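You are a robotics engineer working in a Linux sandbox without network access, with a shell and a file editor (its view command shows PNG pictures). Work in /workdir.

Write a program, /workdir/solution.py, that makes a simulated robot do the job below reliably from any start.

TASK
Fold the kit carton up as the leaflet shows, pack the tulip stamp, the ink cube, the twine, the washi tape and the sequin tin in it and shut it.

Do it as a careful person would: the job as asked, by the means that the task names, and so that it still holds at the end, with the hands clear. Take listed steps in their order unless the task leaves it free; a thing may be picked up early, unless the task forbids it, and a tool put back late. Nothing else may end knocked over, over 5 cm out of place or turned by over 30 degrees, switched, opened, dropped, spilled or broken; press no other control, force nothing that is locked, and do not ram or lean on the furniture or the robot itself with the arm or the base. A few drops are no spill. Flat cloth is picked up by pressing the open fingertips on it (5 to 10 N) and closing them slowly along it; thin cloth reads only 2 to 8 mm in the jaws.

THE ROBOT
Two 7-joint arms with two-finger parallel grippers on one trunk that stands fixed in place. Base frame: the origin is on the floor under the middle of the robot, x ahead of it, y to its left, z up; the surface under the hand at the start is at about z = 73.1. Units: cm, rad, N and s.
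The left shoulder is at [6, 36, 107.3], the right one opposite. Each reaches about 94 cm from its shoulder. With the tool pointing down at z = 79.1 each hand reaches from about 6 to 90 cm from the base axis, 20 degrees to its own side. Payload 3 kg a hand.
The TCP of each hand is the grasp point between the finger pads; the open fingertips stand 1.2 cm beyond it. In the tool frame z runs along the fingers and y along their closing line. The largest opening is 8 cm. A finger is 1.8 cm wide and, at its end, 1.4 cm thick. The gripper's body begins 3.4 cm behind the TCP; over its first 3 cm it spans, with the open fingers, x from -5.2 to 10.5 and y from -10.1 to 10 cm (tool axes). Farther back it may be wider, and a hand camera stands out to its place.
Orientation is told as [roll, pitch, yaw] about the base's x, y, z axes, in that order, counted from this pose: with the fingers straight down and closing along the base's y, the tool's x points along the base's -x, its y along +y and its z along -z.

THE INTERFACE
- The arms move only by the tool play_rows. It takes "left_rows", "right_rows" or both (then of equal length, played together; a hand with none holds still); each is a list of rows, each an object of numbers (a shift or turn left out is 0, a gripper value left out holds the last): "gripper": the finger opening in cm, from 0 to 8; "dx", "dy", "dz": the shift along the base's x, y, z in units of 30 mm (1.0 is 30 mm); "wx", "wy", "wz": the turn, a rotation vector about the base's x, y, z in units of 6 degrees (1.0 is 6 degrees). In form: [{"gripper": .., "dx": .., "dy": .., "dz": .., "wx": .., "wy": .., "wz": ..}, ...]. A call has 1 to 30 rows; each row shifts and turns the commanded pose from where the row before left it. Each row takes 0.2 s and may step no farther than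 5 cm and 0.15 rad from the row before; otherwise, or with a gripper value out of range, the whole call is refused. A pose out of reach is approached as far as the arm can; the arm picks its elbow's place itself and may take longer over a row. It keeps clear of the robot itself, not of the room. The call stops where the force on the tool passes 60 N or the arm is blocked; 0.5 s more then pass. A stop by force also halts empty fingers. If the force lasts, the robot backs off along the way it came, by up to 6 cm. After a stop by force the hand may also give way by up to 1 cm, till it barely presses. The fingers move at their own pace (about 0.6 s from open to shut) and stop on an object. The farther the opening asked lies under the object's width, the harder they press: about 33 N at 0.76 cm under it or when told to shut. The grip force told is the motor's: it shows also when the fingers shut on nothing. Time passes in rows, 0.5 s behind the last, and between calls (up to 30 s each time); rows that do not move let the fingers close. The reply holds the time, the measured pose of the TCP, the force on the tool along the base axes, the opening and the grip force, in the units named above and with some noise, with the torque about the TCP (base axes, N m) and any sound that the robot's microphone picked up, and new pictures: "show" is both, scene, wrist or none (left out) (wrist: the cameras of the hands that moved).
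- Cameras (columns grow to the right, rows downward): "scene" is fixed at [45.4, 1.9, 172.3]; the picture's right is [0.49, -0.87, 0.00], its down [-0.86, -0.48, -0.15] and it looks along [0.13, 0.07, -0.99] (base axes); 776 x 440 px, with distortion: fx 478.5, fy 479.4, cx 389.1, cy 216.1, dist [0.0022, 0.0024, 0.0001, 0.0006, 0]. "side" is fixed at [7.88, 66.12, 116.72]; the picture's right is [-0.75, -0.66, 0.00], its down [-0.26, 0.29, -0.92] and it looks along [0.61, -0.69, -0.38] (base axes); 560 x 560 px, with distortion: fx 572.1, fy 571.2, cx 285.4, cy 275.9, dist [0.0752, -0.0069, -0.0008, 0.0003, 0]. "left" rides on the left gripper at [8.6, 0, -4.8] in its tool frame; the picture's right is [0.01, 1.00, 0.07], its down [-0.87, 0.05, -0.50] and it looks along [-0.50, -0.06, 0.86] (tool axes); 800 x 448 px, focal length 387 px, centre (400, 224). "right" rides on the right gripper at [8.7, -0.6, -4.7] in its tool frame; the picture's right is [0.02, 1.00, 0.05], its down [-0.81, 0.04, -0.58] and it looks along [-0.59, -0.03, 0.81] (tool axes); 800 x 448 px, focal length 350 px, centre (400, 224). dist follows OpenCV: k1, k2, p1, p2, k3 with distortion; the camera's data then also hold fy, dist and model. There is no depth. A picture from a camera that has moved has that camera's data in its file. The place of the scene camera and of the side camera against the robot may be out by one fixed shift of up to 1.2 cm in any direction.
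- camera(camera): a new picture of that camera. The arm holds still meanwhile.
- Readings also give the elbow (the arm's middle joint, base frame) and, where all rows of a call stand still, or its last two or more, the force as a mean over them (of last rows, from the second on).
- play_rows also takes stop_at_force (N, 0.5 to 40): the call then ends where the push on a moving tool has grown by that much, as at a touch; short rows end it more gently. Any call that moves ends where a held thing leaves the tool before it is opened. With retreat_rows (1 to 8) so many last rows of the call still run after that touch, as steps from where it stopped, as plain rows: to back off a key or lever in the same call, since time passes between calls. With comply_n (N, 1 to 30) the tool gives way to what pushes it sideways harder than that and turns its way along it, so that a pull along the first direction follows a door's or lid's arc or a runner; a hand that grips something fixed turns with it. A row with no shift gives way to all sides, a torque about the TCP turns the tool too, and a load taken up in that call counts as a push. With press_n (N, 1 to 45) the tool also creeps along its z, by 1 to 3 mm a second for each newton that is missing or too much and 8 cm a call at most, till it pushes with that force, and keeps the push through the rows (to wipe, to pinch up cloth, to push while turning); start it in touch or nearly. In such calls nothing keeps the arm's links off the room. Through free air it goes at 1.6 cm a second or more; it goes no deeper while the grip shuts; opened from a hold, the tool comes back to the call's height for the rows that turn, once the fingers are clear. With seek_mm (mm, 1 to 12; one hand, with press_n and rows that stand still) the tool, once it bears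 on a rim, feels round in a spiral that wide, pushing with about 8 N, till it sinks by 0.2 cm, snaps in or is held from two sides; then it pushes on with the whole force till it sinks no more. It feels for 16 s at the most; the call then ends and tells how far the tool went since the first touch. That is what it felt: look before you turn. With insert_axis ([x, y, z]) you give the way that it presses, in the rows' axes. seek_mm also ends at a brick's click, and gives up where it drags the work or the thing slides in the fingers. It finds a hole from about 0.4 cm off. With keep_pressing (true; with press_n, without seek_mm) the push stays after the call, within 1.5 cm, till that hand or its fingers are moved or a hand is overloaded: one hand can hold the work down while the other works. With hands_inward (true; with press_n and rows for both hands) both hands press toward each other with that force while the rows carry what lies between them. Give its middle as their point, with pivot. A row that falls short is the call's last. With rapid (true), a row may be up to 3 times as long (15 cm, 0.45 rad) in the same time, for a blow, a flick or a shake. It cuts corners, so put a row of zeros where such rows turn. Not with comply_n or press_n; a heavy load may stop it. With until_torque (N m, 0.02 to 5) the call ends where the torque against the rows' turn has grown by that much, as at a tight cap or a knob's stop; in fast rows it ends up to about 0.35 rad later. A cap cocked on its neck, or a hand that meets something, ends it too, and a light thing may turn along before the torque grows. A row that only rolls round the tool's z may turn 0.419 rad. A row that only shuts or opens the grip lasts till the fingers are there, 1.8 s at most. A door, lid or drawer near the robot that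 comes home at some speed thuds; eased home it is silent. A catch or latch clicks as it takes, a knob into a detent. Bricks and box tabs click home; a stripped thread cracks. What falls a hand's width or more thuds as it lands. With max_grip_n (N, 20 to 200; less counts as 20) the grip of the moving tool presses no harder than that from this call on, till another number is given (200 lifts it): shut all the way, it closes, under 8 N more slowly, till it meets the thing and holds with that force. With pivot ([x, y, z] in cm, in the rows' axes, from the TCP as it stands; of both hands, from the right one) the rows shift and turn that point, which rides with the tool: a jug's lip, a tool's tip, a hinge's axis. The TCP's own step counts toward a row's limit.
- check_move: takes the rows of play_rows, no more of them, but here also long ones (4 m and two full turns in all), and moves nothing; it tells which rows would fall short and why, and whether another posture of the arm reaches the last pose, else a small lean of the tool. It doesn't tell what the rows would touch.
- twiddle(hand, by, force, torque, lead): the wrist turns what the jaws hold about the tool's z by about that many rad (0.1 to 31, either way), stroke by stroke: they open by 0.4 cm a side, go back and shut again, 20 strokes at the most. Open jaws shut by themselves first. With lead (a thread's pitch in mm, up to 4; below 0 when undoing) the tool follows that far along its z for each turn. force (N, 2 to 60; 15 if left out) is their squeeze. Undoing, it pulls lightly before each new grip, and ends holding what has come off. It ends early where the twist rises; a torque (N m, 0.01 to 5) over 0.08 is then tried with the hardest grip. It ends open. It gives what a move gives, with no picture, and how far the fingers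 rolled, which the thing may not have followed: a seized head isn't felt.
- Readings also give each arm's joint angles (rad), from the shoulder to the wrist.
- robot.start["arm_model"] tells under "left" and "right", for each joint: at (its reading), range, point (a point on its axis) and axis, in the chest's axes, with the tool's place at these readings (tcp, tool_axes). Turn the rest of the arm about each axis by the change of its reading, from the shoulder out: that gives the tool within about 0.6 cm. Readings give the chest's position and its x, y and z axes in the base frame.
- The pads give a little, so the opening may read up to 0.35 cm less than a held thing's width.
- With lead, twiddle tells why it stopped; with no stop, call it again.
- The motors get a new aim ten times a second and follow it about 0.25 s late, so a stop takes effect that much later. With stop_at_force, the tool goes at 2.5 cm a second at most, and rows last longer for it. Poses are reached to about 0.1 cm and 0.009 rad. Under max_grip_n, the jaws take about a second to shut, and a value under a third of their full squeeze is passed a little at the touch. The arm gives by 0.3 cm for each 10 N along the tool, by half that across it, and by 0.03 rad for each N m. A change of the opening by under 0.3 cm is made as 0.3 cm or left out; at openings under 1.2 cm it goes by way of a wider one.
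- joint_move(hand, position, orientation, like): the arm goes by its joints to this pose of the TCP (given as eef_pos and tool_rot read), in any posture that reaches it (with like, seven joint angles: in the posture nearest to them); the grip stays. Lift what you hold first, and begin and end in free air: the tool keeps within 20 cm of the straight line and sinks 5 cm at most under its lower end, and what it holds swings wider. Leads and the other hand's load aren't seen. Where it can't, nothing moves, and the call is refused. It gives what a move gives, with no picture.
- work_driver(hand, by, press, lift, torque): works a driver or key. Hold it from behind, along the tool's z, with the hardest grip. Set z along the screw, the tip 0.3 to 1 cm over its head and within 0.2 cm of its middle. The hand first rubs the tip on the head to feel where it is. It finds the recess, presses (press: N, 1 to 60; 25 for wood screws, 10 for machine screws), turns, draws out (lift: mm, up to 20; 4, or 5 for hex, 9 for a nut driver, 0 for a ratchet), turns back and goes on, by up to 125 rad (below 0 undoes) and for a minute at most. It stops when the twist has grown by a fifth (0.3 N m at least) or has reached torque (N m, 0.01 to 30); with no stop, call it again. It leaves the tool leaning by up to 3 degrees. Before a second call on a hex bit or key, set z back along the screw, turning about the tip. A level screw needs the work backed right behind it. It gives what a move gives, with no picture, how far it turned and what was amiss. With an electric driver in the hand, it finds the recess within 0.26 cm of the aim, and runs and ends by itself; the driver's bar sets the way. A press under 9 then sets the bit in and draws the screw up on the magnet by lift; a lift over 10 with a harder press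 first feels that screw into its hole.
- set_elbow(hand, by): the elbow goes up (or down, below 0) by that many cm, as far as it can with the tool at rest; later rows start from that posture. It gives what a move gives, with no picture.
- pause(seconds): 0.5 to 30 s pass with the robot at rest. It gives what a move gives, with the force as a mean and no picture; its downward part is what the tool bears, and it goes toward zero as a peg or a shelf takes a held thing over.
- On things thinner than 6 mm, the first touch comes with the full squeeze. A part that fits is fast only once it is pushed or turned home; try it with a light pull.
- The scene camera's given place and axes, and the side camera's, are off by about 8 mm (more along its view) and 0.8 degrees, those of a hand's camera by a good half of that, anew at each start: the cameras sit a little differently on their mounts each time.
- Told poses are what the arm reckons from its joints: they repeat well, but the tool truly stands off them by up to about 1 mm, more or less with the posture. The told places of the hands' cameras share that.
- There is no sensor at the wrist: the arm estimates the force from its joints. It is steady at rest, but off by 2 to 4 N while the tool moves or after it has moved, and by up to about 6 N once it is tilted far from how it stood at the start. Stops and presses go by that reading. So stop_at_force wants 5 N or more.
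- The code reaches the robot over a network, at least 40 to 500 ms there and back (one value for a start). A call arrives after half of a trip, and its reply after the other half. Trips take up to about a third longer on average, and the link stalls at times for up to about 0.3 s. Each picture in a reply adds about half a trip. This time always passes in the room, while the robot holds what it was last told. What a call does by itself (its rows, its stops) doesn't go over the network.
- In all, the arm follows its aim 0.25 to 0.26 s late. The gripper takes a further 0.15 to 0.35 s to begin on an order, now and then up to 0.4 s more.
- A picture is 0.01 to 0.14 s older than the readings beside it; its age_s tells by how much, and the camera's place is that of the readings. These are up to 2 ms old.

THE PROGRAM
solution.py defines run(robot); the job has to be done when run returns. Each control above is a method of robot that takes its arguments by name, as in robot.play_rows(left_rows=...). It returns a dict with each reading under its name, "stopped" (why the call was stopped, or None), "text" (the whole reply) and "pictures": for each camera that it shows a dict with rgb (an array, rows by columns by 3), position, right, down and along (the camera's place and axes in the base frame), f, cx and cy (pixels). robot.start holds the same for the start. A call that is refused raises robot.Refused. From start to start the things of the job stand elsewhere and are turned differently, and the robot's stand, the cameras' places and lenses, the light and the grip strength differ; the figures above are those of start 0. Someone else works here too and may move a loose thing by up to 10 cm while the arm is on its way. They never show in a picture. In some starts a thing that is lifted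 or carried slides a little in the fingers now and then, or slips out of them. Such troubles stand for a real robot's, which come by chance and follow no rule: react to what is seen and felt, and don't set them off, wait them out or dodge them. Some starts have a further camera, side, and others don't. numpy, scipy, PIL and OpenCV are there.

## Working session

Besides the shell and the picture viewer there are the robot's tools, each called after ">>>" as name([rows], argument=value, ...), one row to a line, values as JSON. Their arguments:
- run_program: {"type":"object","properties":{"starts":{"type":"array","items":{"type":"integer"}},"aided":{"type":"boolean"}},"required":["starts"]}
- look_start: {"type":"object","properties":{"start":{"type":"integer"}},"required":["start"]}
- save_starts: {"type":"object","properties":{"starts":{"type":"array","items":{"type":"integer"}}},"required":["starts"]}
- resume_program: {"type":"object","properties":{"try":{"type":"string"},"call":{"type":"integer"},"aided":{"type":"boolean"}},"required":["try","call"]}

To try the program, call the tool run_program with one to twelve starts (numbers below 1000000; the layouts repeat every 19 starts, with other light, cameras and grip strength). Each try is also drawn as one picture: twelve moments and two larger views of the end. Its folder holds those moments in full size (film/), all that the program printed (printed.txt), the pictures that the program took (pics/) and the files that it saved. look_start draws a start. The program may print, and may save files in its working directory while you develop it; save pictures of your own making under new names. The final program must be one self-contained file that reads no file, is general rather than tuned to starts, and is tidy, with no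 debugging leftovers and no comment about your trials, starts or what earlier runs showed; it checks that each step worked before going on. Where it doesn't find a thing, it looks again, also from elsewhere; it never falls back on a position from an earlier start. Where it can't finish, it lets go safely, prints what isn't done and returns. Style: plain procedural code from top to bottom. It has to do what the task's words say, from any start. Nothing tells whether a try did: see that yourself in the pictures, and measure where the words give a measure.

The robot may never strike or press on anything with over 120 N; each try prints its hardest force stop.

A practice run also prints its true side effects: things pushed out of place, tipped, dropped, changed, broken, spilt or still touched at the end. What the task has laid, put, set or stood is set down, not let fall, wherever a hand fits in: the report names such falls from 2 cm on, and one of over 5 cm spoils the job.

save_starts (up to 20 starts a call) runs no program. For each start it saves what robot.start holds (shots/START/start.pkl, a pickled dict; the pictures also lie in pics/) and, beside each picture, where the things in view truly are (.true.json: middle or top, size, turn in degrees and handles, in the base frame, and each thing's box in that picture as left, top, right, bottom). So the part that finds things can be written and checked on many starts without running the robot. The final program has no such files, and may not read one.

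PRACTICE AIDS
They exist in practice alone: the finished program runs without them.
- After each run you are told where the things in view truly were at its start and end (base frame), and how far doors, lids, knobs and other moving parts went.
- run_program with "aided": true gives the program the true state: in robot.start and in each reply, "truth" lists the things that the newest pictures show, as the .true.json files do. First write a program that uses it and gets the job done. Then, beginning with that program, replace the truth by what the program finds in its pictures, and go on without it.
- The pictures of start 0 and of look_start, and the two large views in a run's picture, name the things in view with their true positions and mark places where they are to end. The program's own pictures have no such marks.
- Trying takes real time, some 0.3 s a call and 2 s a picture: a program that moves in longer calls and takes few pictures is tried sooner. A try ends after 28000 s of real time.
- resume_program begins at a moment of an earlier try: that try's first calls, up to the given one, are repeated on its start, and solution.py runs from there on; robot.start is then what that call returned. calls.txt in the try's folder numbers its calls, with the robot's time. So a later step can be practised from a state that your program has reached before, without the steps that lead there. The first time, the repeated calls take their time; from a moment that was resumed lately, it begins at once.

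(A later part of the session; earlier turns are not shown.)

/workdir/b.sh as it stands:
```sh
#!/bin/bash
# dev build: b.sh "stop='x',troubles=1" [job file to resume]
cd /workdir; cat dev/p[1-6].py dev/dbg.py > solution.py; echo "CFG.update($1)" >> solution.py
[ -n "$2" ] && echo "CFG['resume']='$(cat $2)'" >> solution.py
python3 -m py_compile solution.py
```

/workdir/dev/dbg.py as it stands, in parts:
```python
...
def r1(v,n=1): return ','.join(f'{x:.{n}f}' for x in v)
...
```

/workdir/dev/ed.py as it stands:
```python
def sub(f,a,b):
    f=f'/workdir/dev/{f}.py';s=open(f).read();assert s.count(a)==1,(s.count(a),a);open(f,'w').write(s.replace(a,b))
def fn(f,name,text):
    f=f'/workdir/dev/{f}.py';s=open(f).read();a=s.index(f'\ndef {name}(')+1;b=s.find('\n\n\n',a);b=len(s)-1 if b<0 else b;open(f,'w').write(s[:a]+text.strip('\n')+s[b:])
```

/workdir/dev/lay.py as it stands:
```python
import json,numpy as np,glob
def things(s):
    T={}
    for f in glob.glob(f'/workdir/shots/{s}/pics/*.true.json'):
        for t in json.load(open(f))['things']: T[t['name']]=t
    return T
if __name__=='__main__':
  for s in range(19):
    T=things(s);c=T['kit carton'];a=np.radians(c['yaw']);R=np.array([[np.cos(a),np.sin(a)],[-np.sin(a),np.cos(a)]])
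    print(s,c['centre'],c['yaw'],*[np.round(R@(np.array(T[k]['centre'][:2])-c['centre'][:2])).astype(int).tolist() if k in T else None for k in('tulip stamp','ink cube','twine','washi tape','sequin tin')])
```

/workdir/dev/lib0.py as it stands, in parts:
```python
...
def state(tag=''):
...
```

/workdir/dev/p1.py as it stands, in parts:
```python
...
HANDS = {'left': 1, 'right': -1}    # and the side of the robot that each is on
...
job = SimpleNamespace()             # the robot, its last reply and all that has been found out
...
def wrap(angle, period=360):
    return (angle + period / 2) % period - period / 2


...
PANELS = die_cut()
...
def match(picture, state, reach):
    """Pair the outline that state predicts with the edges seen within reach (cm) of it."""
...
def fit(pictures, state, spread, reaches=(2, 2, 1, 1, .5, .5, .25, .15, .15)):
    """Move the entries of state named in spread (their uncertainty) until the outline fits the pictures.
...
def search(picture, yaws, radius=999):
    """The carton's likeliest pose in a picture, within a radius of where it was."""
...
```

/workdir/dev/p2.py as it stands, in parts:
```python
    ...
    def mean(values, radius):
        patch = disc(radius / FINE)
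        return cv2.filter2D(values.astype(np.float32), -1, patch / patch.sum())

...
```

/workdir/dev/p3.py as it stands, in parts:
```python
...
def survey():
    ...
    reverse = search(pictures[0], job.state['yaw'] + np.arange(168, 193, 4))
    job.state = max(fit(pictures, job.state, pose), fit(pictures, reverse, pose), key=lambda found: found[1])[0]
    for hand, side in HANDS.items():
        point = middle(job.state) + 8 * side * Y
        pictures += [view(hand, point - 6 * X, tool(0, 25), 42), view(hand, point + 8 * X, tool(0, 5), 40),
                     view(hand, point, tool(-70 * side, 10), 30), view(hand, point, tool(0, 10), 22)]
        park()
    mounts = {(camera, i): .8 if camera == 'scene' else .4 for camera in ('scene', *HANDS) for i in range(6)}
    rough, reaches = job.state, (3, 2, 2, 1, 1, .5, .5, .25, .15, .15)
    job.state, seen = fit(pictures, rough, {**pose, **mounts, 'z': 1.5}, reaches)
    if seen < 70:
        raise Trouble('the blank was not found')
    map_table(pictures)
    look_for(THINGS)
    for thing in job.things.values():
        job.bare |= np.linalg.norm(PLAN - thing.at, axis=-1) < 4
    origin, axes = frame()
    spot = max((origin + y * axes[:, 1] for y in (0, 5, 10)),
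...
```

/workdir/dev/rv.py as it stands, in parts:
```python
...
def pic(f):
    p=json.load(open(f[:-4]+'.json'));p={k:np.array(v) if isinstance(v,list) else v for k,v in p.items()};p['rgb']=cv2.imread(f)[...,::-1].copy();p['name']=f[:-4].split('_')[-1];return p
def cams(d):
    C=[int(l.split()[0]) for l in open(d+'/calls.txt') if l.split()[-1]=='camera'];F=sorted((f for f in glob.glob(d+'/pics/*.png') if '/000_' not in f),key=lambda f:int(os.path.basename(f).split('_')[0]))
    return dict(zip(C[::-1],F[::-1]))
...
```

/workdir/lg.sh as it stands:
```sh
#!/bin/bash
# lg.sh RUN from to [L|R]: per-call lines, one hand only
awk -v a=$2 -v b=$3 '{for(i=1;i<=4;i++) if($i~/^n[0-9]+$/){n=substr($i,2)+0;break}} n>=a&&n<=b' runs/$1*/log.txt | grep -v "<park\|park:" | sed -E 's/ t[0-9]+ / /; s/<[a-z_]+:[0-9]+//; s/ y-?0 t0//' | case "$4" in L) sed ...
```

View /workdir/v/o.png

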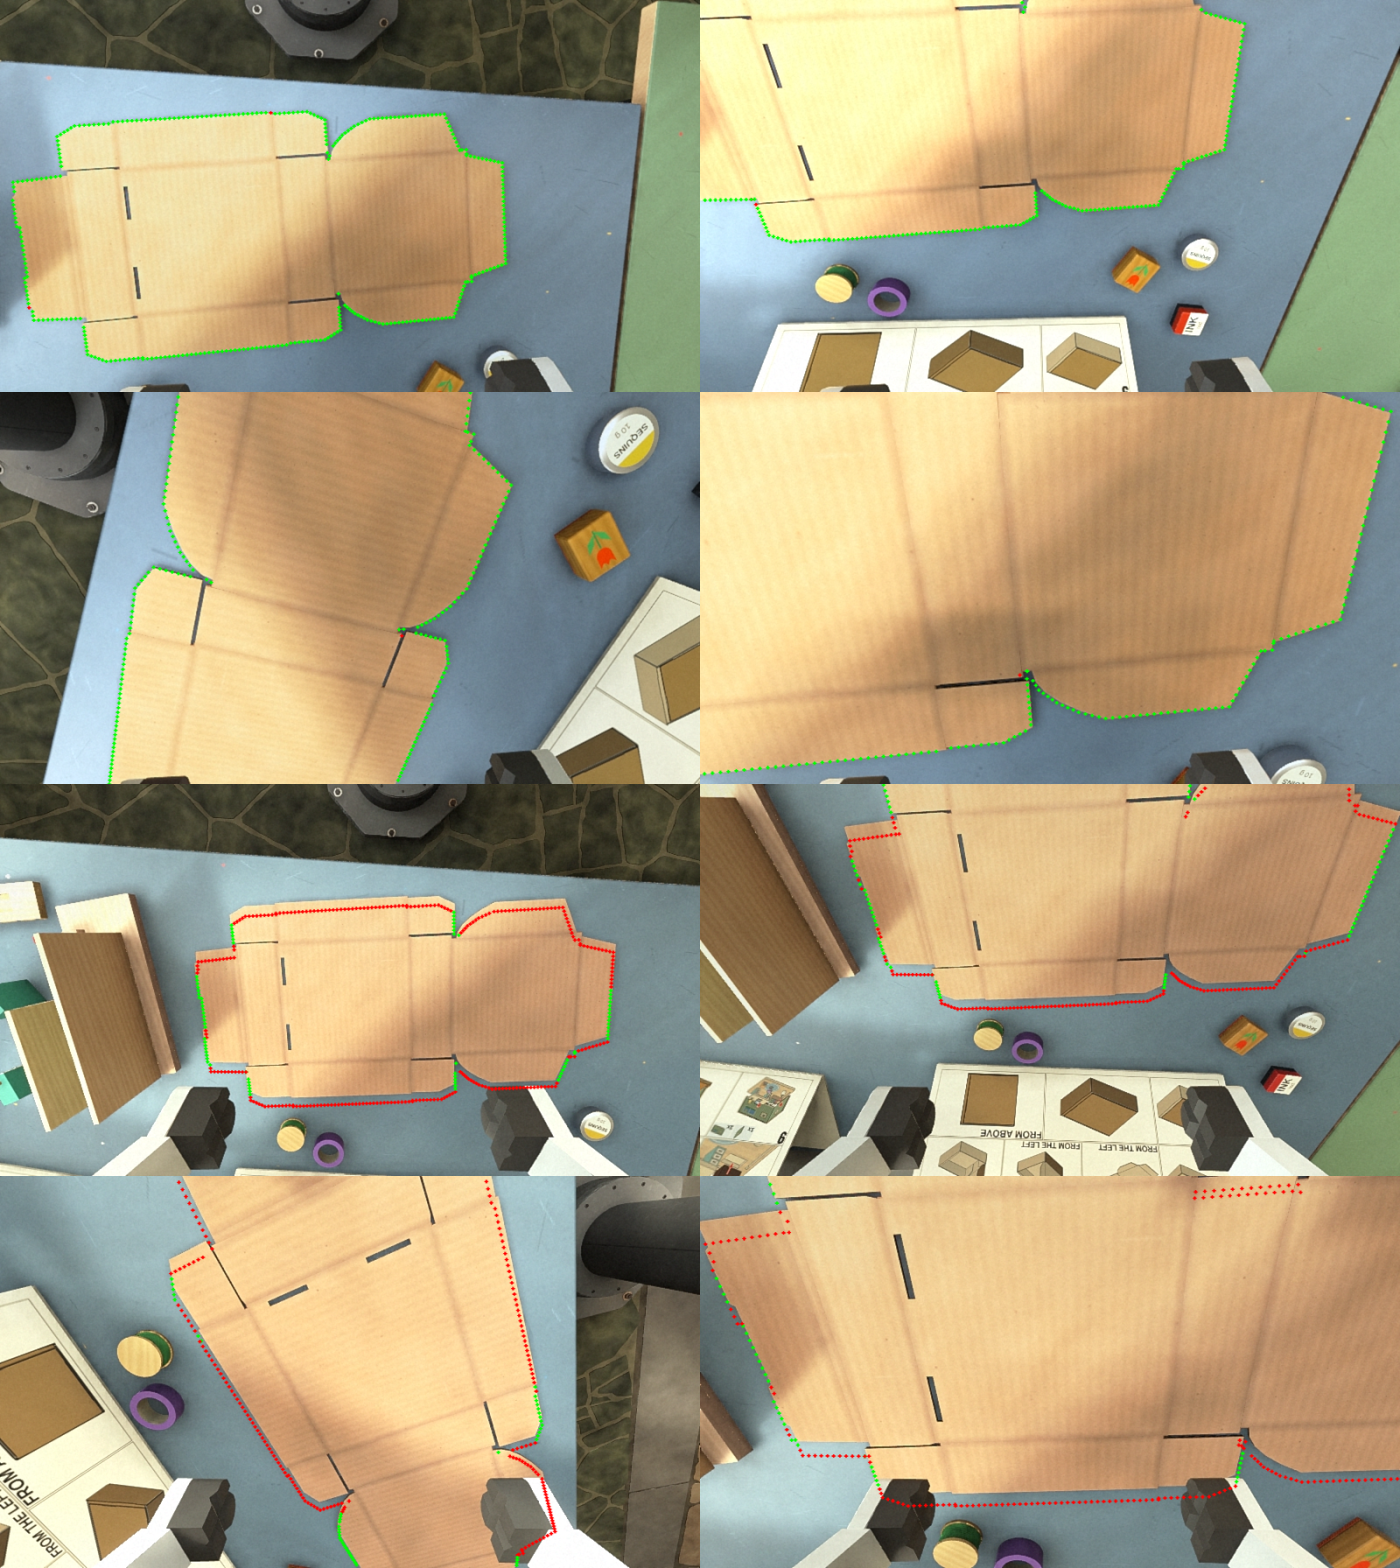

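```bash
cd /workdir && export OMP_NUM_THREADS=1 OPENBLAS_NUM_THREADS=1 && cat > /tmp/t3.py <<'F'
import sys
sys.path[:0]=['/workdir/dev']
from rv import *
d=sys.argv[1]
f=sorted(glob.glob(d+'/job01_*.b64'),key=lambda f:int(f.split('_')[-1][:-4]))[0]
vars(job).update(pickle.loads(zlib.decompress(base64.b64decode(open(f).read())))[2])
F=cams(d);P=[pic(F[k]) for k in sorted(F)[:9]]
h=job.state['z']
job.state={'x': 0, 'y': 0, 'yaw': 0, 'z': 73, **dict.fromkeys(PANELS, 0),**{(camera, i): 0 for camera in ('scene', *HANDS) for i in range(6)}}
def show(s,seen=0): print(r1([s[k] for k in('x','y','yaw','z')],2),*[r1([s[c,i] for i in range(6)],2) for c in('scene','left','right')],round(seen))
pictures=P[:1];pose = {'x': 2, 'y': 2, 'yaw': 4}
job.state = search(pictures[0], range(0, 360, 4))
job.state=fit(pictures,job.state,pose)[0];show(job.state)
mounts = {(camera, i): .8 if camera == 'scene' else .4 for camera in ('scene', *HANDS) for i in range(6)}
R=(3, 2, 2, 1, 1, .5, .5, .25, .15, .15)
for n in (1,2,3,5,10): show(*fit(P,job.state,{**pose,**mounts,'z':1.5},R[:n]))
for n in (1,2,3,5,10): show(*fit(P,{**job.state,'z':h},{**pose,**mounts},R[:n]))
F
python3 /tmp/t3.py runs/065_start105; head -50 runs/065_start105/log.txt | cut -c1-200
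```

```text
64.93,-14.66,2.02,73.00 0.00,0.00,0.00,0.00,0.00,0.00 0.00,0.00,0.00,0.00,0.00,0.00 0.00,0.00,0.00,0.00,0.00,0.00 0
63.75,-15.54,4.26,73.00 0.29,0.28,0.72,-0.46,0.25,-1.86 0.04,-0.36,0.56,-0.50,-0.16,-1.52 0.07,-0.69,-0.17,-0.05,-0.10,-0.22 186
62.92,-15.66,3.48,73.83 0.25,0.38,-0.11,-0.57,0.39,-1.15 -0.02,-0.01,0.12,0.35,0.06,-1.11 -0.35,-0.53,-0.88,0.10,0.33,0.59 188
62.50,-15.63,2.45,73.91 0.19,0.41,-0.27,-0.64,0.46,-0.27 -0.16,-0.01,0.06,0.50,0.20,-0.24 -0.42,-0.05,-0.48,-0.45,0.57,0.64 188
62.30,-15.59,1.95,73.83 0.17,0.44,-0.21,-0.69,0.50,0.16 -0.25,-0.09,0.11,0.49,0.28,0.21 0.32,0.61,-0.23,-0.23,-0.10,-0.02 189
62.30,-15.59,1.93,73.81 0.15,0.38,-0.23,-0.71,0.51,0.16 -0.20,-0.11,0.13,0.46,0.21,0.23 0.27,0.58,-0.22,-0.28,-0.03,-0.05 180
64.19,-15.42,4.34,73.82 0.23,0.17,0.24,-0.23,0.21,-1.92 -0.03,0.02,0.04,-0.63,0.26,-1.23 -0.14,-0.19,-0.35,0.56,0.19,-0.87 186
63.13,-15.44,3.56,73.82 0.21,0.36,-0.05,-0.51,0.31,-1.23 0.15,0.05,0.15,0.23,0.11,-1.13 0.11,-0.89,-1.03,1.16,-0.00,-0.22 188
62.58,-15.65,2.66,73.82 0.21,0.41,-0.19,-0.64,0.45,-0.45 -0.15,-0.03,0.15,0.47,0.18,-0.43 -0.06,-1.27,-1.40,1.51,-0.06,0.26 189
62.47,-15.58,2.28,73.82 0.18,0.42,-0.15,-0.65,0.47,-0.13 -0.16,-0.06,0.15,0.44,0.22,-0.09 0.06,-1.40,-1.51,1.81,-0.11,0.05 187
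62.48,-15.56,2.24,73.82 0.15,0.36,-0.19,-0.67,0.48,-0.09 -0.11,-0.07,0.14,0.42,0.18,-0.06 0.04,-0.15,-0.58,0.11,0.12,0.08 176
  n2 t5 travel:531<park:546 L[39.97,51.93,33.02] F[-1,-2,-0] g7.99 R[54.00,-34.15,25.96] F[0,0,-1] g7.99 C[62.2,-15.5,0.9] y2 t0
  n3 t8 travel:531<park:546 L[39.96,51.93,33.02] F[-1,-1,1] g7.99 R[40.04,-52.00,32.92] F[1,-1,-2] g7.99 C[62.2,-15.5,0.9] y2 t0
STEP 0 survey n3 t8 at 0.00,0.00,0.00,73.00
  n5 t13 travel:531<view:559 L[-3.21,12.98,33.60] F[-0,-0,-0] g7.99 R[-26.22,-36.43,32.94] F[0,-0,-2] g7.99 C[-2.8,-0.7,0.9] y-0 t0
  n7 t16 travel:531<view:559 L[-0.04,12.97,30.68] F[-1,-1,0] g7.99 R[-26.22,-36.43,32.94] F[-0,-1,-2] g7.99 C[-2.8,-0.7,0.9] y-0 t0
  n9 t21 travel:531<view:559 L[-1.97,16.71,21.89] F[1,-2,1] g7.99 R[-26.22,-36.44,32.94] F[0,-1,-2] g7.99 C[-2.8,-0.7,0.9] y-0 t0
  n11 t26 travel:531<view:559 L[0.99,13.85,14.37] F[0,-0,-0] g7.99 R[-26.22,-36.44,32.94] F[0,-1,-3] g7.99 C[-2.8,-0.7,0.9] y-0 t0
  n13 t28 lift:503<travel:529 L[0.95,13.86,21.98] F[-2,-2,-1] g7.99 R[-26.23,-36.43,32.95] F[0,-1,-2] g7.99 C[-2.8,-0.7,0.9] y-0 t0
  n14 t33 travel:531<park:546 L[-22.47,67.36,32.93] F[-1,-1,0] g7.99 R[-26.21,-36.42,32.93] F[-0,0,-1] g7.99 C[-2.8,-0.7,0.9] y-0 t0
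  n15 t37 travel:531<view:559 L[-22.47,67.35,32.93] F[-1,-0,-0] g7.99 R[-6.34,0.84,33.65] F[0,-0,-1] g7.99 C[-2.8,-0.7,0.9] y-0 t0
  n17 t41 travel:531<view:559 L[-22.47,67.36,32.92] F[1,-1,0] g7.99 R[-2.89,0.64,29.80] F[-2,-2,-1] g7.99 C[-2.8,-0.7,0.9] y-0 t0
  n19 t45 travel:531<view:559 L[-22.47,67.36,32.92] F[-1,-0,-0] g7.99 R[-2.57,-4.02,21.46] F[1,-1,-1] g7.99 C[-2.8,-0.7,0.9] y-0 t0
  n21 t50 travel:531<view:559 L[-22.46,67.36,32.92] F[-0,1,0] g7.99 R[-1.02,0.05,14.15] F[0,0,0] g7.99 C[-2.8,-0.7,0.9] y-0 t0
  n23 t53 lift:503<travel:529 L[-22.47,67.35,32.93] F[-0,0,-0] g7.99 R[-0.98,0.04,22.02] F[-1,-0,-2] g7.99 C[-2.8,-0.7,0.9] y-0 t0
  n24 t57 travel:531<park:546 L[-22.48,67.37,32.92] F[-2,-1,-0] g7.99 R[-26.14,-36.51,32.90] F[1,-1,-3] g7.99 C[-2.8,-0.7,0.9] y-0 t0
  n25 t62 travel:531<view:559 L[10.61,28.69,33.11] F[-2,0,0] g7.99 R[-23.42,-35.72,32.09] F[0,-1,-1] g7.99 C[-0.1,0.1,0.1] y0 t0
  n27 t67 travel:531<park:546 L[-19.88,68.20,32.15] F[-1,-1,-0] g7.99 R[-23.42,-35.71,32.09] F[0,-1,0] g7.99 C[-0.1,0.1,0.1] y0 t0
  n28 t72 travel:531<view:559 L[-19.88,68.19,32.16] F[-0,0,-0] g7.99 R[6.91,0.58,32.36] F[1,0,-2] g7.99 C[-0.1,0.1,0.1] y0 t0
  n30 t76 travel:531<park:546 L[-19.88,68.20,32.15] F[-1,0,-0] g7.99 R[-23.42,-35.67,32.07] F[-0,-2,-1] g7.99 C[-0.1,0.1,0.1] y0 t0
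  n32 t104 travel:531<survey:655 L[0.11,-0.22,13.90] F[-2,-1,0] g0.0 R[-23.42,-35.67,32.07] F[-0,-2,-1] g7.99 C[-0.1,0.1,0.1] y0 t0
look n34 survey seen114 err[0.02,-0.16] y-0.1
  n35 t106 survey:658 L[0.14,-0.23,3.12] F[-1,-0,0] g0.0 R[-23.31,-35.63,32.07] F[-0,-2,-1] g7.99 C[-0.0,0.2,0.1] y0 t0
  n36 t110 survey:659 L[0.21,-0.22,1.55] F[-1,-0,2] g0.0 R[-23.31,-35.63,32.07] F[-0,-2,-2] g7.99 C[0.1,0.1,0.2] y0 t0 STOP:row 14 (left hand): the force on the tool changed by as much as was asked; t
  n37 t112 lift:503<survey:661 L[0.12,-0.19,13.04] F[-1,0,-0] g0.0 R[-23.31,-35.63,32.07] F[-0,-2,-1] g7.99 C[0.1,0.1,0.2] y0 t0
look n39 survey seen114 err[0.10,-0.08] y0.3
  n40 t115 lift:503<travel:529 L[-0.07,-0.22,21.99] F[-1,-1,-0] g0.0 R[-23.74,-35.42,32.06] F[-0,-2,-1] g7.99 C[-0.1,0.1,0.2] y-0 t0
  n41 t122 travel:531<park:546 L[-19.82,68.55,32.14] F[-1,-1,-0] g7.99 R[-23.74,-35.42,32.06] F[1,-1,-1] g7.99 C[-0.1,0.1,0.2] y-0 t0
STEP 1 lay_out n41 t122 at 62.40,-15.67,2.30,73.82
look n43 keep_track seen157 err[0.24,-0.01] y0.2
  n44 t129 travel:531<pick_up:722 L[17.78,32.58,13.97] F[-1,-1,0] g7.99 R[-23.80,-35.54,32.06] F[1,-0,-3] g7.99 C[-0.2,0.0,0.2] y-0 t0
found n45 sequin tin left yaw-15 lean0 tuli:0.77/0.16 sequ:0.95/0.10
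  n46 t134 travel:531<pick_up:735 L[17.87,33.02,5.99] F[-2,-0,1] g6.7 R[-23.81,-35.55,32.06] F[2,-1,-3] g7.99 C[-0.2,0.0,0.2] y-0 t0
  n47 t137 pick_up:736<make_room:869 L[17.90,33.02,2.06] F[-0,-1,0] g6.7 R[-23.81,-35.55,32.06] F[2,-1,-2] g7.99 C[-0.2,0.0,0.2] y-0 t0
  n48 t140 pick_up:738<make_room:869 L[17.90,33.02,2.07] F[-0,-1,0] g4.2 R[-23.81,-35.55,32.06] F[2,-1,-2] g7.99 C[-0.2,0.0,0.2] y-0 t0
  n49 t143 lift:503<travel:529 L[17.87,33.01,8.57] F[-2,-0,-1] g4.2 R[-23.81,-35.54,32.06] F[1,-1,-2] g7.99 C[-0.2,0.0,0.2] y-0 t0 sequ[79.3,18.0,7.4]t0
  n50 t146 travel:531<set_down:762 L[20.10,33.94,8.24] F[-1,-1,-1] g4.2 R[-23.81,-35.55,32.06] F[1,-1,-2] g7.99 C[-0.2,0.0,0.2] y-0 t0 sequ[81.5,19.0,7.0]t0
  n51 t149 set_down:763<put_aside:795 L[20.09,33.94,2.85] F[0,0,-1] g4.2 R[-23.81,-35.55,32.06] F[1,-1,-2] g7.99 C[-0.2,0.0,0.2] y-0 t0 sequ[81.5,19.0,1.6]t0
  n52 t152 set_down:766<put_aside:795 L[20.17,33.92,2.07] F[0,-0,1] g4.2 R[-23.81,-35.55,32.06] F[1,-0,-2] g7.99 C[-0.2,0.0,0.2] y-0 t0 sequ[81.6,19.0,0.8]t0 STOP:row 10 (left hand): the force on the 
  n53 t153 release:750<set_down:771 L[20.12,33.93,2.17] F[1,-0,-0] g5.21 R[-23.81,-35.55,32.06] F[1,-1,-2] g7.99 C[-0.2,0.0,0.2] y-0 t0
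  n54 t154 release:751<set_down:771 L[20.06,33.95,3.87] F[-1,-2,-1] g5.21 R[-23.80,-35.55,32.06] F[1,-1,-3] g7.99 C[-0.2,0.0,0.2] y-0 t0
  n55 t159 release:752<set_down:771 L[20.06,33.96,3.88] F[-1,-2,-1] g0.0 R[-23.81,-35.55,32.06] F[1,-1,-3] g7.99 C[-0.2,0.0,0.2] y-0 t0
  n56 t161 release:757<set_down:771 L[20.06,33.96,3.88] F[-1,-2,-1] g5.16 R[-23.81,-35.55,32.06] F[1,-1,-3] g7.99 C[-0.2,0.0,0.2] y-0 t0
  n57 t162 lift:503<set_down:772 L[20.07,33.99,8.61] F[-2,-0,-1] g5.16 R[-23.81,-35.55,32.06] F[1,-1,-3] g7.99 C[-0.2,0.0,0.2] y-0 t0
  n58 t165 lift:503<travel:529 L[20.06,33.97,22.02] F[-2,-1,-0] g5.16 R[-23.81,-35.55,32.06] F[1,-1,-3] g7.99 C[-0.2,0.0,0.2] y-0 t0
  n59 t170 travel:531<park:546 L[-20.12,68.42,32.12] F[-1,-1,1] g7.97 R[-23.81,-35.55,32.05] F[1,0,-0] g7.99 C[-0.2,0.0,0.2] y-0 t0
look n61 keep_track seen157 err[0.24,-0.02] y0.2
  n62 t179 travel:531<pick_up:722 L[17.39,37.13,22.01] F[-2,0,1] g7.97 R[-23.80,-35.55,32.06] F[1,1,0] g7.99 C[-0.2,0.0,0.2] y-0 t0
  n63 t181 travel:531<pick_up:722 L[21.21,33.92,11.95] F[-1,0,0] g7.97 R[-23.79,-35.55,32.05] F[1,0,0] g7.99 C[-0.2,0.0,0.2] y-0 t0
found n64 ink cube left yaw-188 lean33 ink :0.85/0.10
  n65 t185 travel:531<pick_up:735 L[27.73,33.03,5.91] F[-2,-1,1] g5.98 R[-23.79,-35.55,32.05] F[1,0,0] g7.99 C[-0.2,0.0,0.2] y-0 t0
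```

```bash
cd /workdir && export OMP_NUM_THREADS=1 OPENBLAS_NUM_THREADS=1 && cat > dev/t_cal.py <<'F'
import sys,time
sys.path[:0]=['/workdir/dev']
from rv import *
from lay import things
def one(d):
    f=sorted(glob.glob(d+'/job01_*.b64'),key=lambda f:int(f.split('_')[-1][:-4]))[0]
    vars(job).update(pickle.loads(zlib.decompress(base64.b64decode(open(f).read())))[2])
    F=cams(d);P=[pic(F[k]) for k in sorted(F)[:9]];old=job.state
    h=job.state['z'];c=things(int(d.split('start')[1])%19)['kit carton']
    job.state={'x': 0, 'y': 0, 'yaw': 0, 'z': 73, **dict.fromkeys(PANELS, 0),**{(camera, i): 0 for camera in ('scene', *HANDS) for i in range(6)}}
    def frac(s):
        return r1([np.mean(np.concatenate([match(p,s,.1)[4] for p in P if p['name']==n])) for n in('scene','left','right')],2)
    def err(s): return r1([s['x']-c['centre'][0],s['y']-c['centre'][1],wrap(s['yaw']-c['yaw']),s['z']-h],1)
    pictures=P[:1];pose = {'x': 2, 'y': 2, 'yaw': 4}
    job.state = search(pictures[0], range(0, 360, 4))
    reverse = search(pictures[0], job.state['yaw'] + np.arange(168, 193, 4))
    job.state = max(fit(pictures, job.state, pose), fit(pictures, reverse, pose), key=lambda found: found[1])[0]
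    out=f"{d[5:]:13} rough {err(job.state)}"
    mounts = {(camera, i): .8 if camera == 'scene' else .4 for camera in ('scene', *HANDS) for i in range(6)}
    t=time.time()
    R=(4,3,3, 2, 2, 1.5, 1, 1, .5, .5, .25, .15, .15)
    rough=job.state=fit(P[1:],job.state,{**pose,'z':1.5},R[:8])[0];out+=f" | hands {err(rough)}"
    s,seen=fit(P,rough,{**pose,**mounts,'z':1.5},R);out+=f" | {err(s)} {frac(s)}"
    s,seen=fit(P,{**rough,'z':h},{**pose,**mounts},R);out+=f" | {err(s)} {frac(s)} | old {frac(fit(P,old,pose)[0])} {time.time()-t:.0f}s"
    return out
if __name__=='__main__':
    from multiprocessing import Pool
    best={}
    for f in sorted(glob.glob('runs/0[5-9]*/job01_*.b64')):
        d=os.path.dirname(f)
        if glob.glob(d+'/job00*') and int(d[5:8])>=int(sys.argv[1]): best[d.split('start')[1]]=d
    for o in Pool(2).imap(one,list(best.values())): print(o,flush=True)
F
python3 dev/t_cal.py 52
```

```text
059_start54   rough 1.8,0.5,1.3,0.6 | hands 0.2,0.6,0.3,-0.7 | 0.0,0.0,0.2,0.0 0.85,0.85,0.81 | 0.0,0.0,0.2,0.0 0.85,0.85,0.81 | old 0.85,0.85,0.81 1s
058_start58   rough -0.4,-0.0,-0.3,1.1 | hands 0.0,0.0,-0.4,-0.1 | -0.1,-0.1,-0.6,0.1 0.88,0.78,0.87 | -0.1,-0.1,-0.6,0.0 0.88,0.78,0.86 | old 0.88,0.78,0.86 1s
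058_start59   rough -1.1,-0.3,-0.5,0.1 | hands -0.1,0.0,0.7,0.4 | -0.0,-0.0,-0.4,0.2 0.79,0.74,0.73 | -0.0,-0.0,-0.5,0.0 0.77,0.74,0.72 | old 0.77,0.74,0.72 1s
053_start60   rough -0.0,-0.3,-0.0,0.6 | hands 0.4,0.1,0.1,-0.2 | 0.1,0.0,-0.5,0.0 0.55,0.38,0.52 | 0.1,0.0,-0.5,0.0 0.55,0.38,0.52 | old 0.56,0.38,0.53 1s
062_start68   rough -2.8,0.9,-0.2,-0.1 | hands -0.2,0.2,0.0,-0.1 | -0.1,-0.0,0.0,0.1 0.85,0.79,0.74 | -0.1,-0.0,0.0,0.0 0.85,0.79,0.73 | old 0.85,0.79,0.73 1s
059_start76   rough 0.9,-0.4,-0.6,-0.2 | hands 0.0,-0.2,-0.3,0.2 | 0.0,0.1,0.2,0.2 0.86,0.75,0.74 | 0.0,0.1,0.2,0.0 0.86,0.75,0.73 | old 0.86,0.75,0.73 1s
059_start80   rough -1.5,0.2,-0.2,0.9 | hands -0.1,-0.0,-0.2,0.1 | -0.1,-0.0,-0.2,0.0 0.87,0.73,0.81 | -0.1,-0.0,-0.2,0.0 0.87,0.73,0.81 | old 0.87,0.73,0.81 1s
059_start81   rough -2.5,-0.9,-0.5,0.8 | hands -0.4,-0.1,0.1,0.0 | -0.0,-0.0,0.1,0.3 0.70,0.65,0.72 | -0.1,-0.0,0.1,0.0 0.69,0.63,0.69 | old 0.69,0.63,0.69 1s
059_start82   rough 0.1,-0.0,-0.2,-0.3 | hands 0.6,0.1,-0.4,-0.8 | 0.2,-0.0,0.1,-0.1 0.64,0.66,0.70 | 0.2,-0.0,0.1,0.0 0.64,0.66,0.71 | old 0.64,0.66,0.71 1s
062_start83   rough 1.1,0.1,-1.5,-0.7 | hands -0.4,0.2,-0.8,0.4 | 0.1,-0.1,-0.4,0.2 0.63,0.56,0.59 | 0.1,-0.1,-0.4,0.0 0.63,0.56,0.59 | old 0.63,0.56,0.59 1s
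062_start84   rough 1.6,1.0,0.1,-1.0 | hands -0.2,-0.0,0.3,0.2 | -0.1,-0.0,0.3,0.1 0.81,0.76,0.80 | -0.1,-0.0,0.3,0.0 0.81,0.76,0.80 | old 0.81,0.76,0.80 1s
062_start85   rough -0.9,-0.2,0.1,0.3 | hands -0.2,0.4,-0.8,0.4 | -0.1,-0.0,-0.5,0.0 0.85,0.74,0.84 | -0.1,-0.0,-0.5,0.0 0.84,0.74,0.84 | old 0.84,0.74,0.84 1s
064_start86   rough 0.9,1.6,0.3,-0.7 | hands 0.6,0.2,-0.2,-0.2 | 0.0,0.0,-0.1,0.1 0.90,0.81,0.79 | 0.0,0.0,-0.1,0.0 0.90,0.80,0.79 | old 0.90,0.80,0.79 1s
062_start88   rough 0.2,0.9,-0.2,-0.5 | hands 0.1,-0.0,0.1,0.7 | 0.0,0.1,0.2,0.3 0.60,0.53,0.65 | 0.0,0.1,0.2,0.0 0.60,0.53,0.65 | old 0.60,0.53,0.65 1s
065_start90   rough 3.3,-0.3,-0.2,0.2 | hands 0.3,-0.3,0.0,-0.2 | -0.0,0.1,-0.3,0.1 0.72,0.63,0.65 | -0.1,0.1,-0.3,0.0 0.72,0.63,0.64 | old 0.72,0.63,0.64 1s
064_start91   rough -0.2,1.4,-0.5,0.2 | hands -0.0,0.6,-0.1,0.2 | 0.1,-0.0,-0.2,0.0 0.84,0.79,0.80 | 0.1,-0.0,-0.2,0.0 0.84,0.79,0.81 | old 0.84,0.79,0.81 1s
064_start93   rough -0.9,1.1,-0.2,-0.6 | hands 0.2,-0.3,-0.3,0.4 | 0.1,-0.1,0.0,0.2 0.64,0.63,0.72 | 0.1,-0.1,0.1,0.0 0.63,0.64,0.73 | old 0.63,0.64,0.72 1s
064_start94   rough 0.8,1.4,0.4,0.3 | hands -0.3,0.1,-0.0,0.2 | -0.1,0.1,-0.3,0.0 0.88,0.79,0.82 | -0.1,0.1,-0.3,0.0 0.88,0.79,0.82 | old 0.88,0.79,0.82 1s
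064_start97   rough -0.5,-0.1,0.1,0.0 | hands -0.4,0.1,-0.4,-0.2 | -0.0,0.0,-0.4,0.0 0.78,0.69,0.76 | -0.0,0.0,-0.4,0.0 0.78,0.69,0.76 | old 0.78,0.69,0.76 1s
065_start104  rough 0.5,-2.6,-1.1,0.3 | hands 0.3,-0.1,-1.0,0.3 | 0.0,0.0,-0.6,0.1 0.59,0.80,0.80 | 0.0,0.0,-0.6,0.0 0.57,0.80,0.80 | old 0.58,0.80,0.80 1s
065_start105  rough 2.7,0.8,0.0,-0.8 | hands 0.1,-0.1,-0.7,0.0 | 0.1,-0.1,-0.1,-0.0 0.88,0.80,0.82 | 0.1,-0.1,-0.1,0.0 0.88,0.80,0.82 | old 0.88,0.82,0.10 1s
065_start109  rough -1.3,-0.9,-0.6,0.2 | hands -0.1,-0.2,-1.0,-0.8 | -0.1,-0.0,-0.3,0.0 0.69,0.67,0.69 | -0.1,-0.0,-0.3,0.0 0.69,0.67,0.69 | old 0.69,0.67,0.68 1s
065_start113  rough 0.3,-0.6,0.2,0.4 | hands -0.3,-0.3,-0.2,0.6 | -0.0,0.0,-0.1,0.2 0.85,0.75,0.76 | -0.0,0.0,-0.1,0.0 0.84,0.76,0.74 | old 0.84,0.76,0.74 1s
065_start89   rough 0.2,0.0,0.6,-0.3 | hands -0.2,0.2,0.4,0.6 | -0.0,0.1,0.3,0.2 0.86,0.74,0.77 | -0.0,0.1,0.2,0.0 0.86,0.74,0.77 | old 0.86,0.74,0.77 1s
```

```bash
cd /workdir && export OMP_NUM_THREADS=1 OPENBLAS_NUM_THREADS=1 && grep "^look" runs/065_start104/log.txt | head -24; python3 dev/rv.py runs/065_start104 43 150
```

```text
look n34 survey seen89 err[-0.02,0.01] y-0.7
look n39 survey seen86 err[-0.05,0.07] y-0.8
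look n43 keep_track seen113 err[-0.02,0.18] y-0.5
look n61 keep_track seen113 err[-0.03,0.18] y-0.5
look n80 keep_track seen116 err[-0.02,0.20] y-0.5
look n101 keep_track seen114 err[-0.01,0.18] y-0.6
look n119 keep_track seen115 err[-0.02,0.17] y-0.6
look n123 lay_out seen116 err[0.01,0.17] y-0.3
look n129 lay_out seen84 err[-0.12,0.01] y-0.8
look n136 keep_track seen93 err[0.00,0.16] y-0.3
look n138 keep_track seen88 err[0.01,0.17] y-0.3
look n144 raise_sides seen85 err[0.12,-0.05] y-0.9
look n150 break_crease seen75 err[-0.06,0.61] y-0.4
look n161 break_crease seen88 err[0.12,0.51] y0.0 ns=12
look n166 break_crease seen74 err[-0.08,-0.02] y-0.3
look n177 break_crease seen85 err[0.03,-0.25] y-0.1 fs=22
look n185 fold_over seen92 err[0.07,0.61] y0.5
look n193 fold_over seen91 err[-0.04,-0.04] y-0.5 ns=91 nfe=-31 nbe=-28
look n202 require seen126 err[-0.03,0.09] y0.2 fs=88 ffe=-14 fbe=-13
look n210 keep_track seen166 err[-0.18,0.13] y0.1 ns=84
look n214 fold_front_ears seen119 err[-0.01,0.05] y0.1 ns=92 nbe=-34
look n218 fold_front_ears seen127 err[0.04,0.10] y0.1
look n225 fold_front_ears seen94 err[-0.06,0.13] y0.0 fs=81 ffe=90
look n234 require seen116 err[-0.03,0.18] y0.1 ns=85 nfe=88
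```

View /workdir/v/o.png

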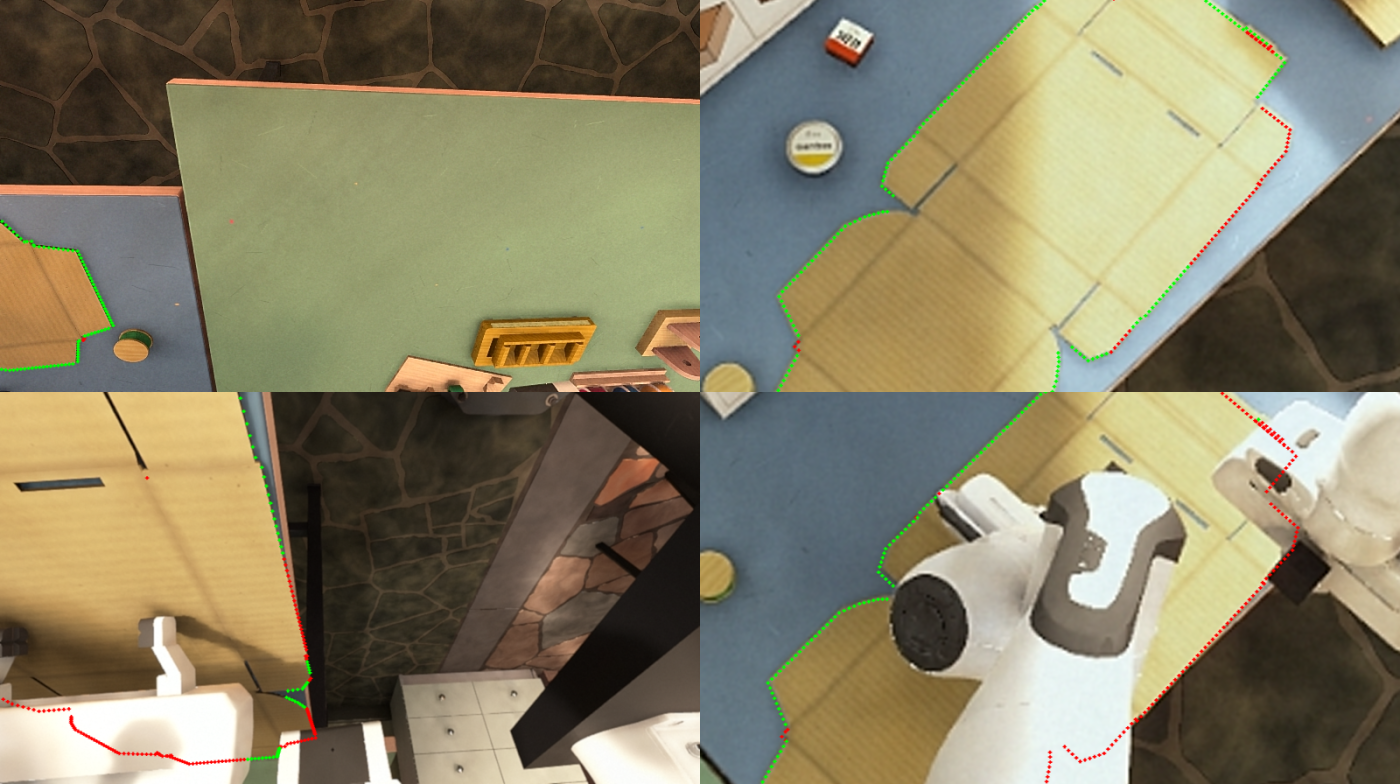

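```bash
cd /workdir/dev && python3 - <<'F'
from ed import *
sub('p3',"""    rough, reaches = job.state, (3, 2, 2, 1, 1, .5, .5, .25, .15, .15)
""","""    reaches = (4, 3, 3, 2, 2, 1.5, 1, 1, .5, .5, .25, .15, .15)
    rough = fit(pictures[1:], job.state, {**pose, 'z': 1.5}, reaches[:8])[0]
""")
F
cd ..; ./b.sh "troubles=8"; ./lg.sh 065_start105 500 510; ./lg.sh 065_start105 745 762
```

```text
  n500 fold_wings:1273 L[-11.93,36.13,13.98] F[-1,-1,2] g0.0 R[0.04,15.49,1.65] F[-6,-3,26] g7.99 C[-0.3,-0.0,0.8] y-0 t4
  n501 break_crease:986 L[-14.26,26.37,12.37] F[-1,-0,0] g0.0 R[0.04,15.49,1.66] F[-6,-3,26] g7.99 C[-0.3,-0.0,0.8] y-0 t4
look n503 break_crease seen27 err[0.19,0.28] y0.2 !fs=101/90 !fbe=83/92
  n504 break_crease:991 L[-14.29,26.43,2.39] F[-1,-1,1] g0.0 R[0.22,15.27,1.66] F[-7,-3,26] g7.99 C[-0.2,-0.3,0.8] y-0 t4
  n505 load:977 L[-13.01,26.44,1.42] F[-8,0,1] g0.0 R[0.25,15.26,1.66] F[-6,-3,26] g7.99 C[-0.2,-0.3,0.8] y-1 t4
  n506 break_crease:993 L[-12.58,26.40,2.80] F[-0,-0,0] g0.0 R[0.53,15.24,1.70] F[-2,-1,1] g7.99 C[-0.2,-0.4,0.8] y-1 t4 STOP:row 9 (right hand): the force on the tool passed its limit at 60
TROUBLE n506 stopped in row 9 (right hand): the force on the tool passed its limit at 60 N (the readings are from after the stop); the commanded pose is now the me
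  n507 dwell:432 L[-12.60,26.41,2.78] F[-0,-0,0] g0.0 R[0.53,15.24,1.70] F[-2,-1,0] g7.99 C[-0.2,-0.4,0.8] y-1 t4
  n508 let_go:1387 L[-12.65,26.40,2.87] F[0,1,-0] g7.99 R[0.53,15.23,1.70] F[-2,-1,1] g7.99 C[-0.2,-0.4,0.8] y-1 t4
  n509 lift:503 L[-12.71,26.46,18.10] F[-1,1,1] g7.99 R[0.48,15.23,1.70] F[-3,-1,1] g7.99 C[-0.2,-0.4,0.8] y-1 t4
  n510 lift:503 L[-12.69,26.44,18.07] F[-1,0,2] g7.99 R[0.42,15.22,17.99] F[-2,-1,-2] g7.99 C[-0.2,-0.4,0.1] y-1 t0
look n745 shut seen191 err[0.27,-0.94] y0.2 !fs=101/90 !fbe=81/91
  n746 travel:531 L[-0.00,43.96,21.90] F[-1,-0,1] g7.99 R[-0.37,-9.09,17.91] F[-2,-1,-3] g7.97 C[-0.3,0.9,0.1]
  n747 shut:1341 L[-0.00,41.52,9.92] F[-3,-0,0] g7.99 R[-0.37,-9.07,17.91] F[-2,-1,-4] g7.97 C[-0.3,0.9,0.1]
  n748 shut:1342 L[-0.01,41.52,9.94] F[-2,-0,0] g7.99 R[-0.07,-11.80,4.23] F[-2,0,-4] g7.97 C[-0.3,0.9,0.1]
  n749 shut:1343 L[-0.01,41.51,9.93] F[-2,-0,0] g7.99 R[-0.10,-10.13,4.20] F[-2,-0,-5] g7.97 C[-0.3,0.9,0.1]
  n750 shut:1344 L[-0.06,28.17,5.52] F[-2,2,0] g7.99 R[-0.11,-10.15,4.20] F[-1,-0,-4] g7.97 C[-0.3,0.9,0.1]
  n751 shut:1345 L[-0.07,7.71,19.61] F[-2,1,1] g7.99 R[-0.11,-10.17,4.20] F[-2,-1,-5] g7.97 C[-0.3,0.0,0.1] lid=10 wash[59.2,-12.7,1.1]t0 ink [59.4,-8.7,1.2]t0 tuli[54.6,-8.8,1.3]t0 twin[64.
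  n752 shut:1346 L[-0.10,5.65,10.21] F[-2,0,4] g7.99 R[-0.10,-10.13,4.20] F[-2,-1,-5] g7.97 C[-0.3,0.1,0.1] bac=90 lid=48
  n753 shut:1347 L[-0.06,5.22,9.47] F[-1,4,1] g7.99 R[-0.10,-10.17,4.21] F[-2,-3,-5] g7.97 C[-0.3,0.0,0.1] lid=57
  n754 shut:1348 L[-0.09,5.13,9.49] F[-1,2,2] g7.99 R[-0.04,-14.11,7.28] F[-2,-0,-4] g7.97 C[-0.3,-0.1,0.1]
  n755 shut:1349 L[-0.04,4.62,8.67] F[-3,2,3] g7.99 R[-0.04,-14.12,7.27] F[-2,-0,-4] g7.97 C[-0.3,-0.2,0.1] lid=67
  n756 shut:1352 L[-0.05,4.62,8.71] F[-3,1,2] g7.99 R[-0.00,-6.48,14.54] F[-2,0,-5] g4.37 C[-0.3,-0.2,0.1]
  n757 shut:1354 L[-0.04,4.61,8.68] F[-3,1,0] g7.99 R[0.02,-6.57,10.48] F[-1,1,-2] g4.39 C[-0.3,0.2,0.1] lid=72
  n758 shut:1355 L[-0.02,10.31,4.31] F[-2,3,-0] g7.99 R[-0.07,-6.59,10.53] F[-1,-1,-2] g4.39 C[-0.3,-0.1,0.1] fla=65
  n759 shut:1357 L[-0.03,10.39,4.30] F[-2,4,-0] g7.99 R[-0.03,-5.83,9.94] F[0,-4,-2] g4.39 C[-0.3,-0.1,0.1] bac=88 lid=74 fla=82
  n760 shut:1357 L[0.01,10.39,4.27] F[-2,4,0] g7.99 R[-0.04,-5.13,9.71] F[-1,-5,-2] g4.42 C[-0.3,-0.3,0.1] fbe=89 bac=86 lid=77 fla=103 wash[59.2,-13.0,1.1]t0 ink [59.5,-9.0,1.2]t0 tuli[54.7
  n761 shut:1357 L[0.01,10.48,4.25] F[-2,5,0] g7.99 R[-0.02,-5.49,7.85] F[-1,-7,0] g4.42 C[-0.3,-0.1,0.1] lid=85 fla=97 twin[64.2,-9.1,1.3]t0
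  n762 shut:1358 L[-0.01,10.22,4.28] F[-1,-2,1] g7.99 R[-0.01,-5.35,7.73] F[-2,-0,-4] g7.99 C[-0.3,-0.5,0.1] lid=83 fla=92 wash[59.2,-13.3,1.1]t0 ink [59.5,-9.3,1.2]t0 twin[64.2,-9.5,1.3]t0 
```

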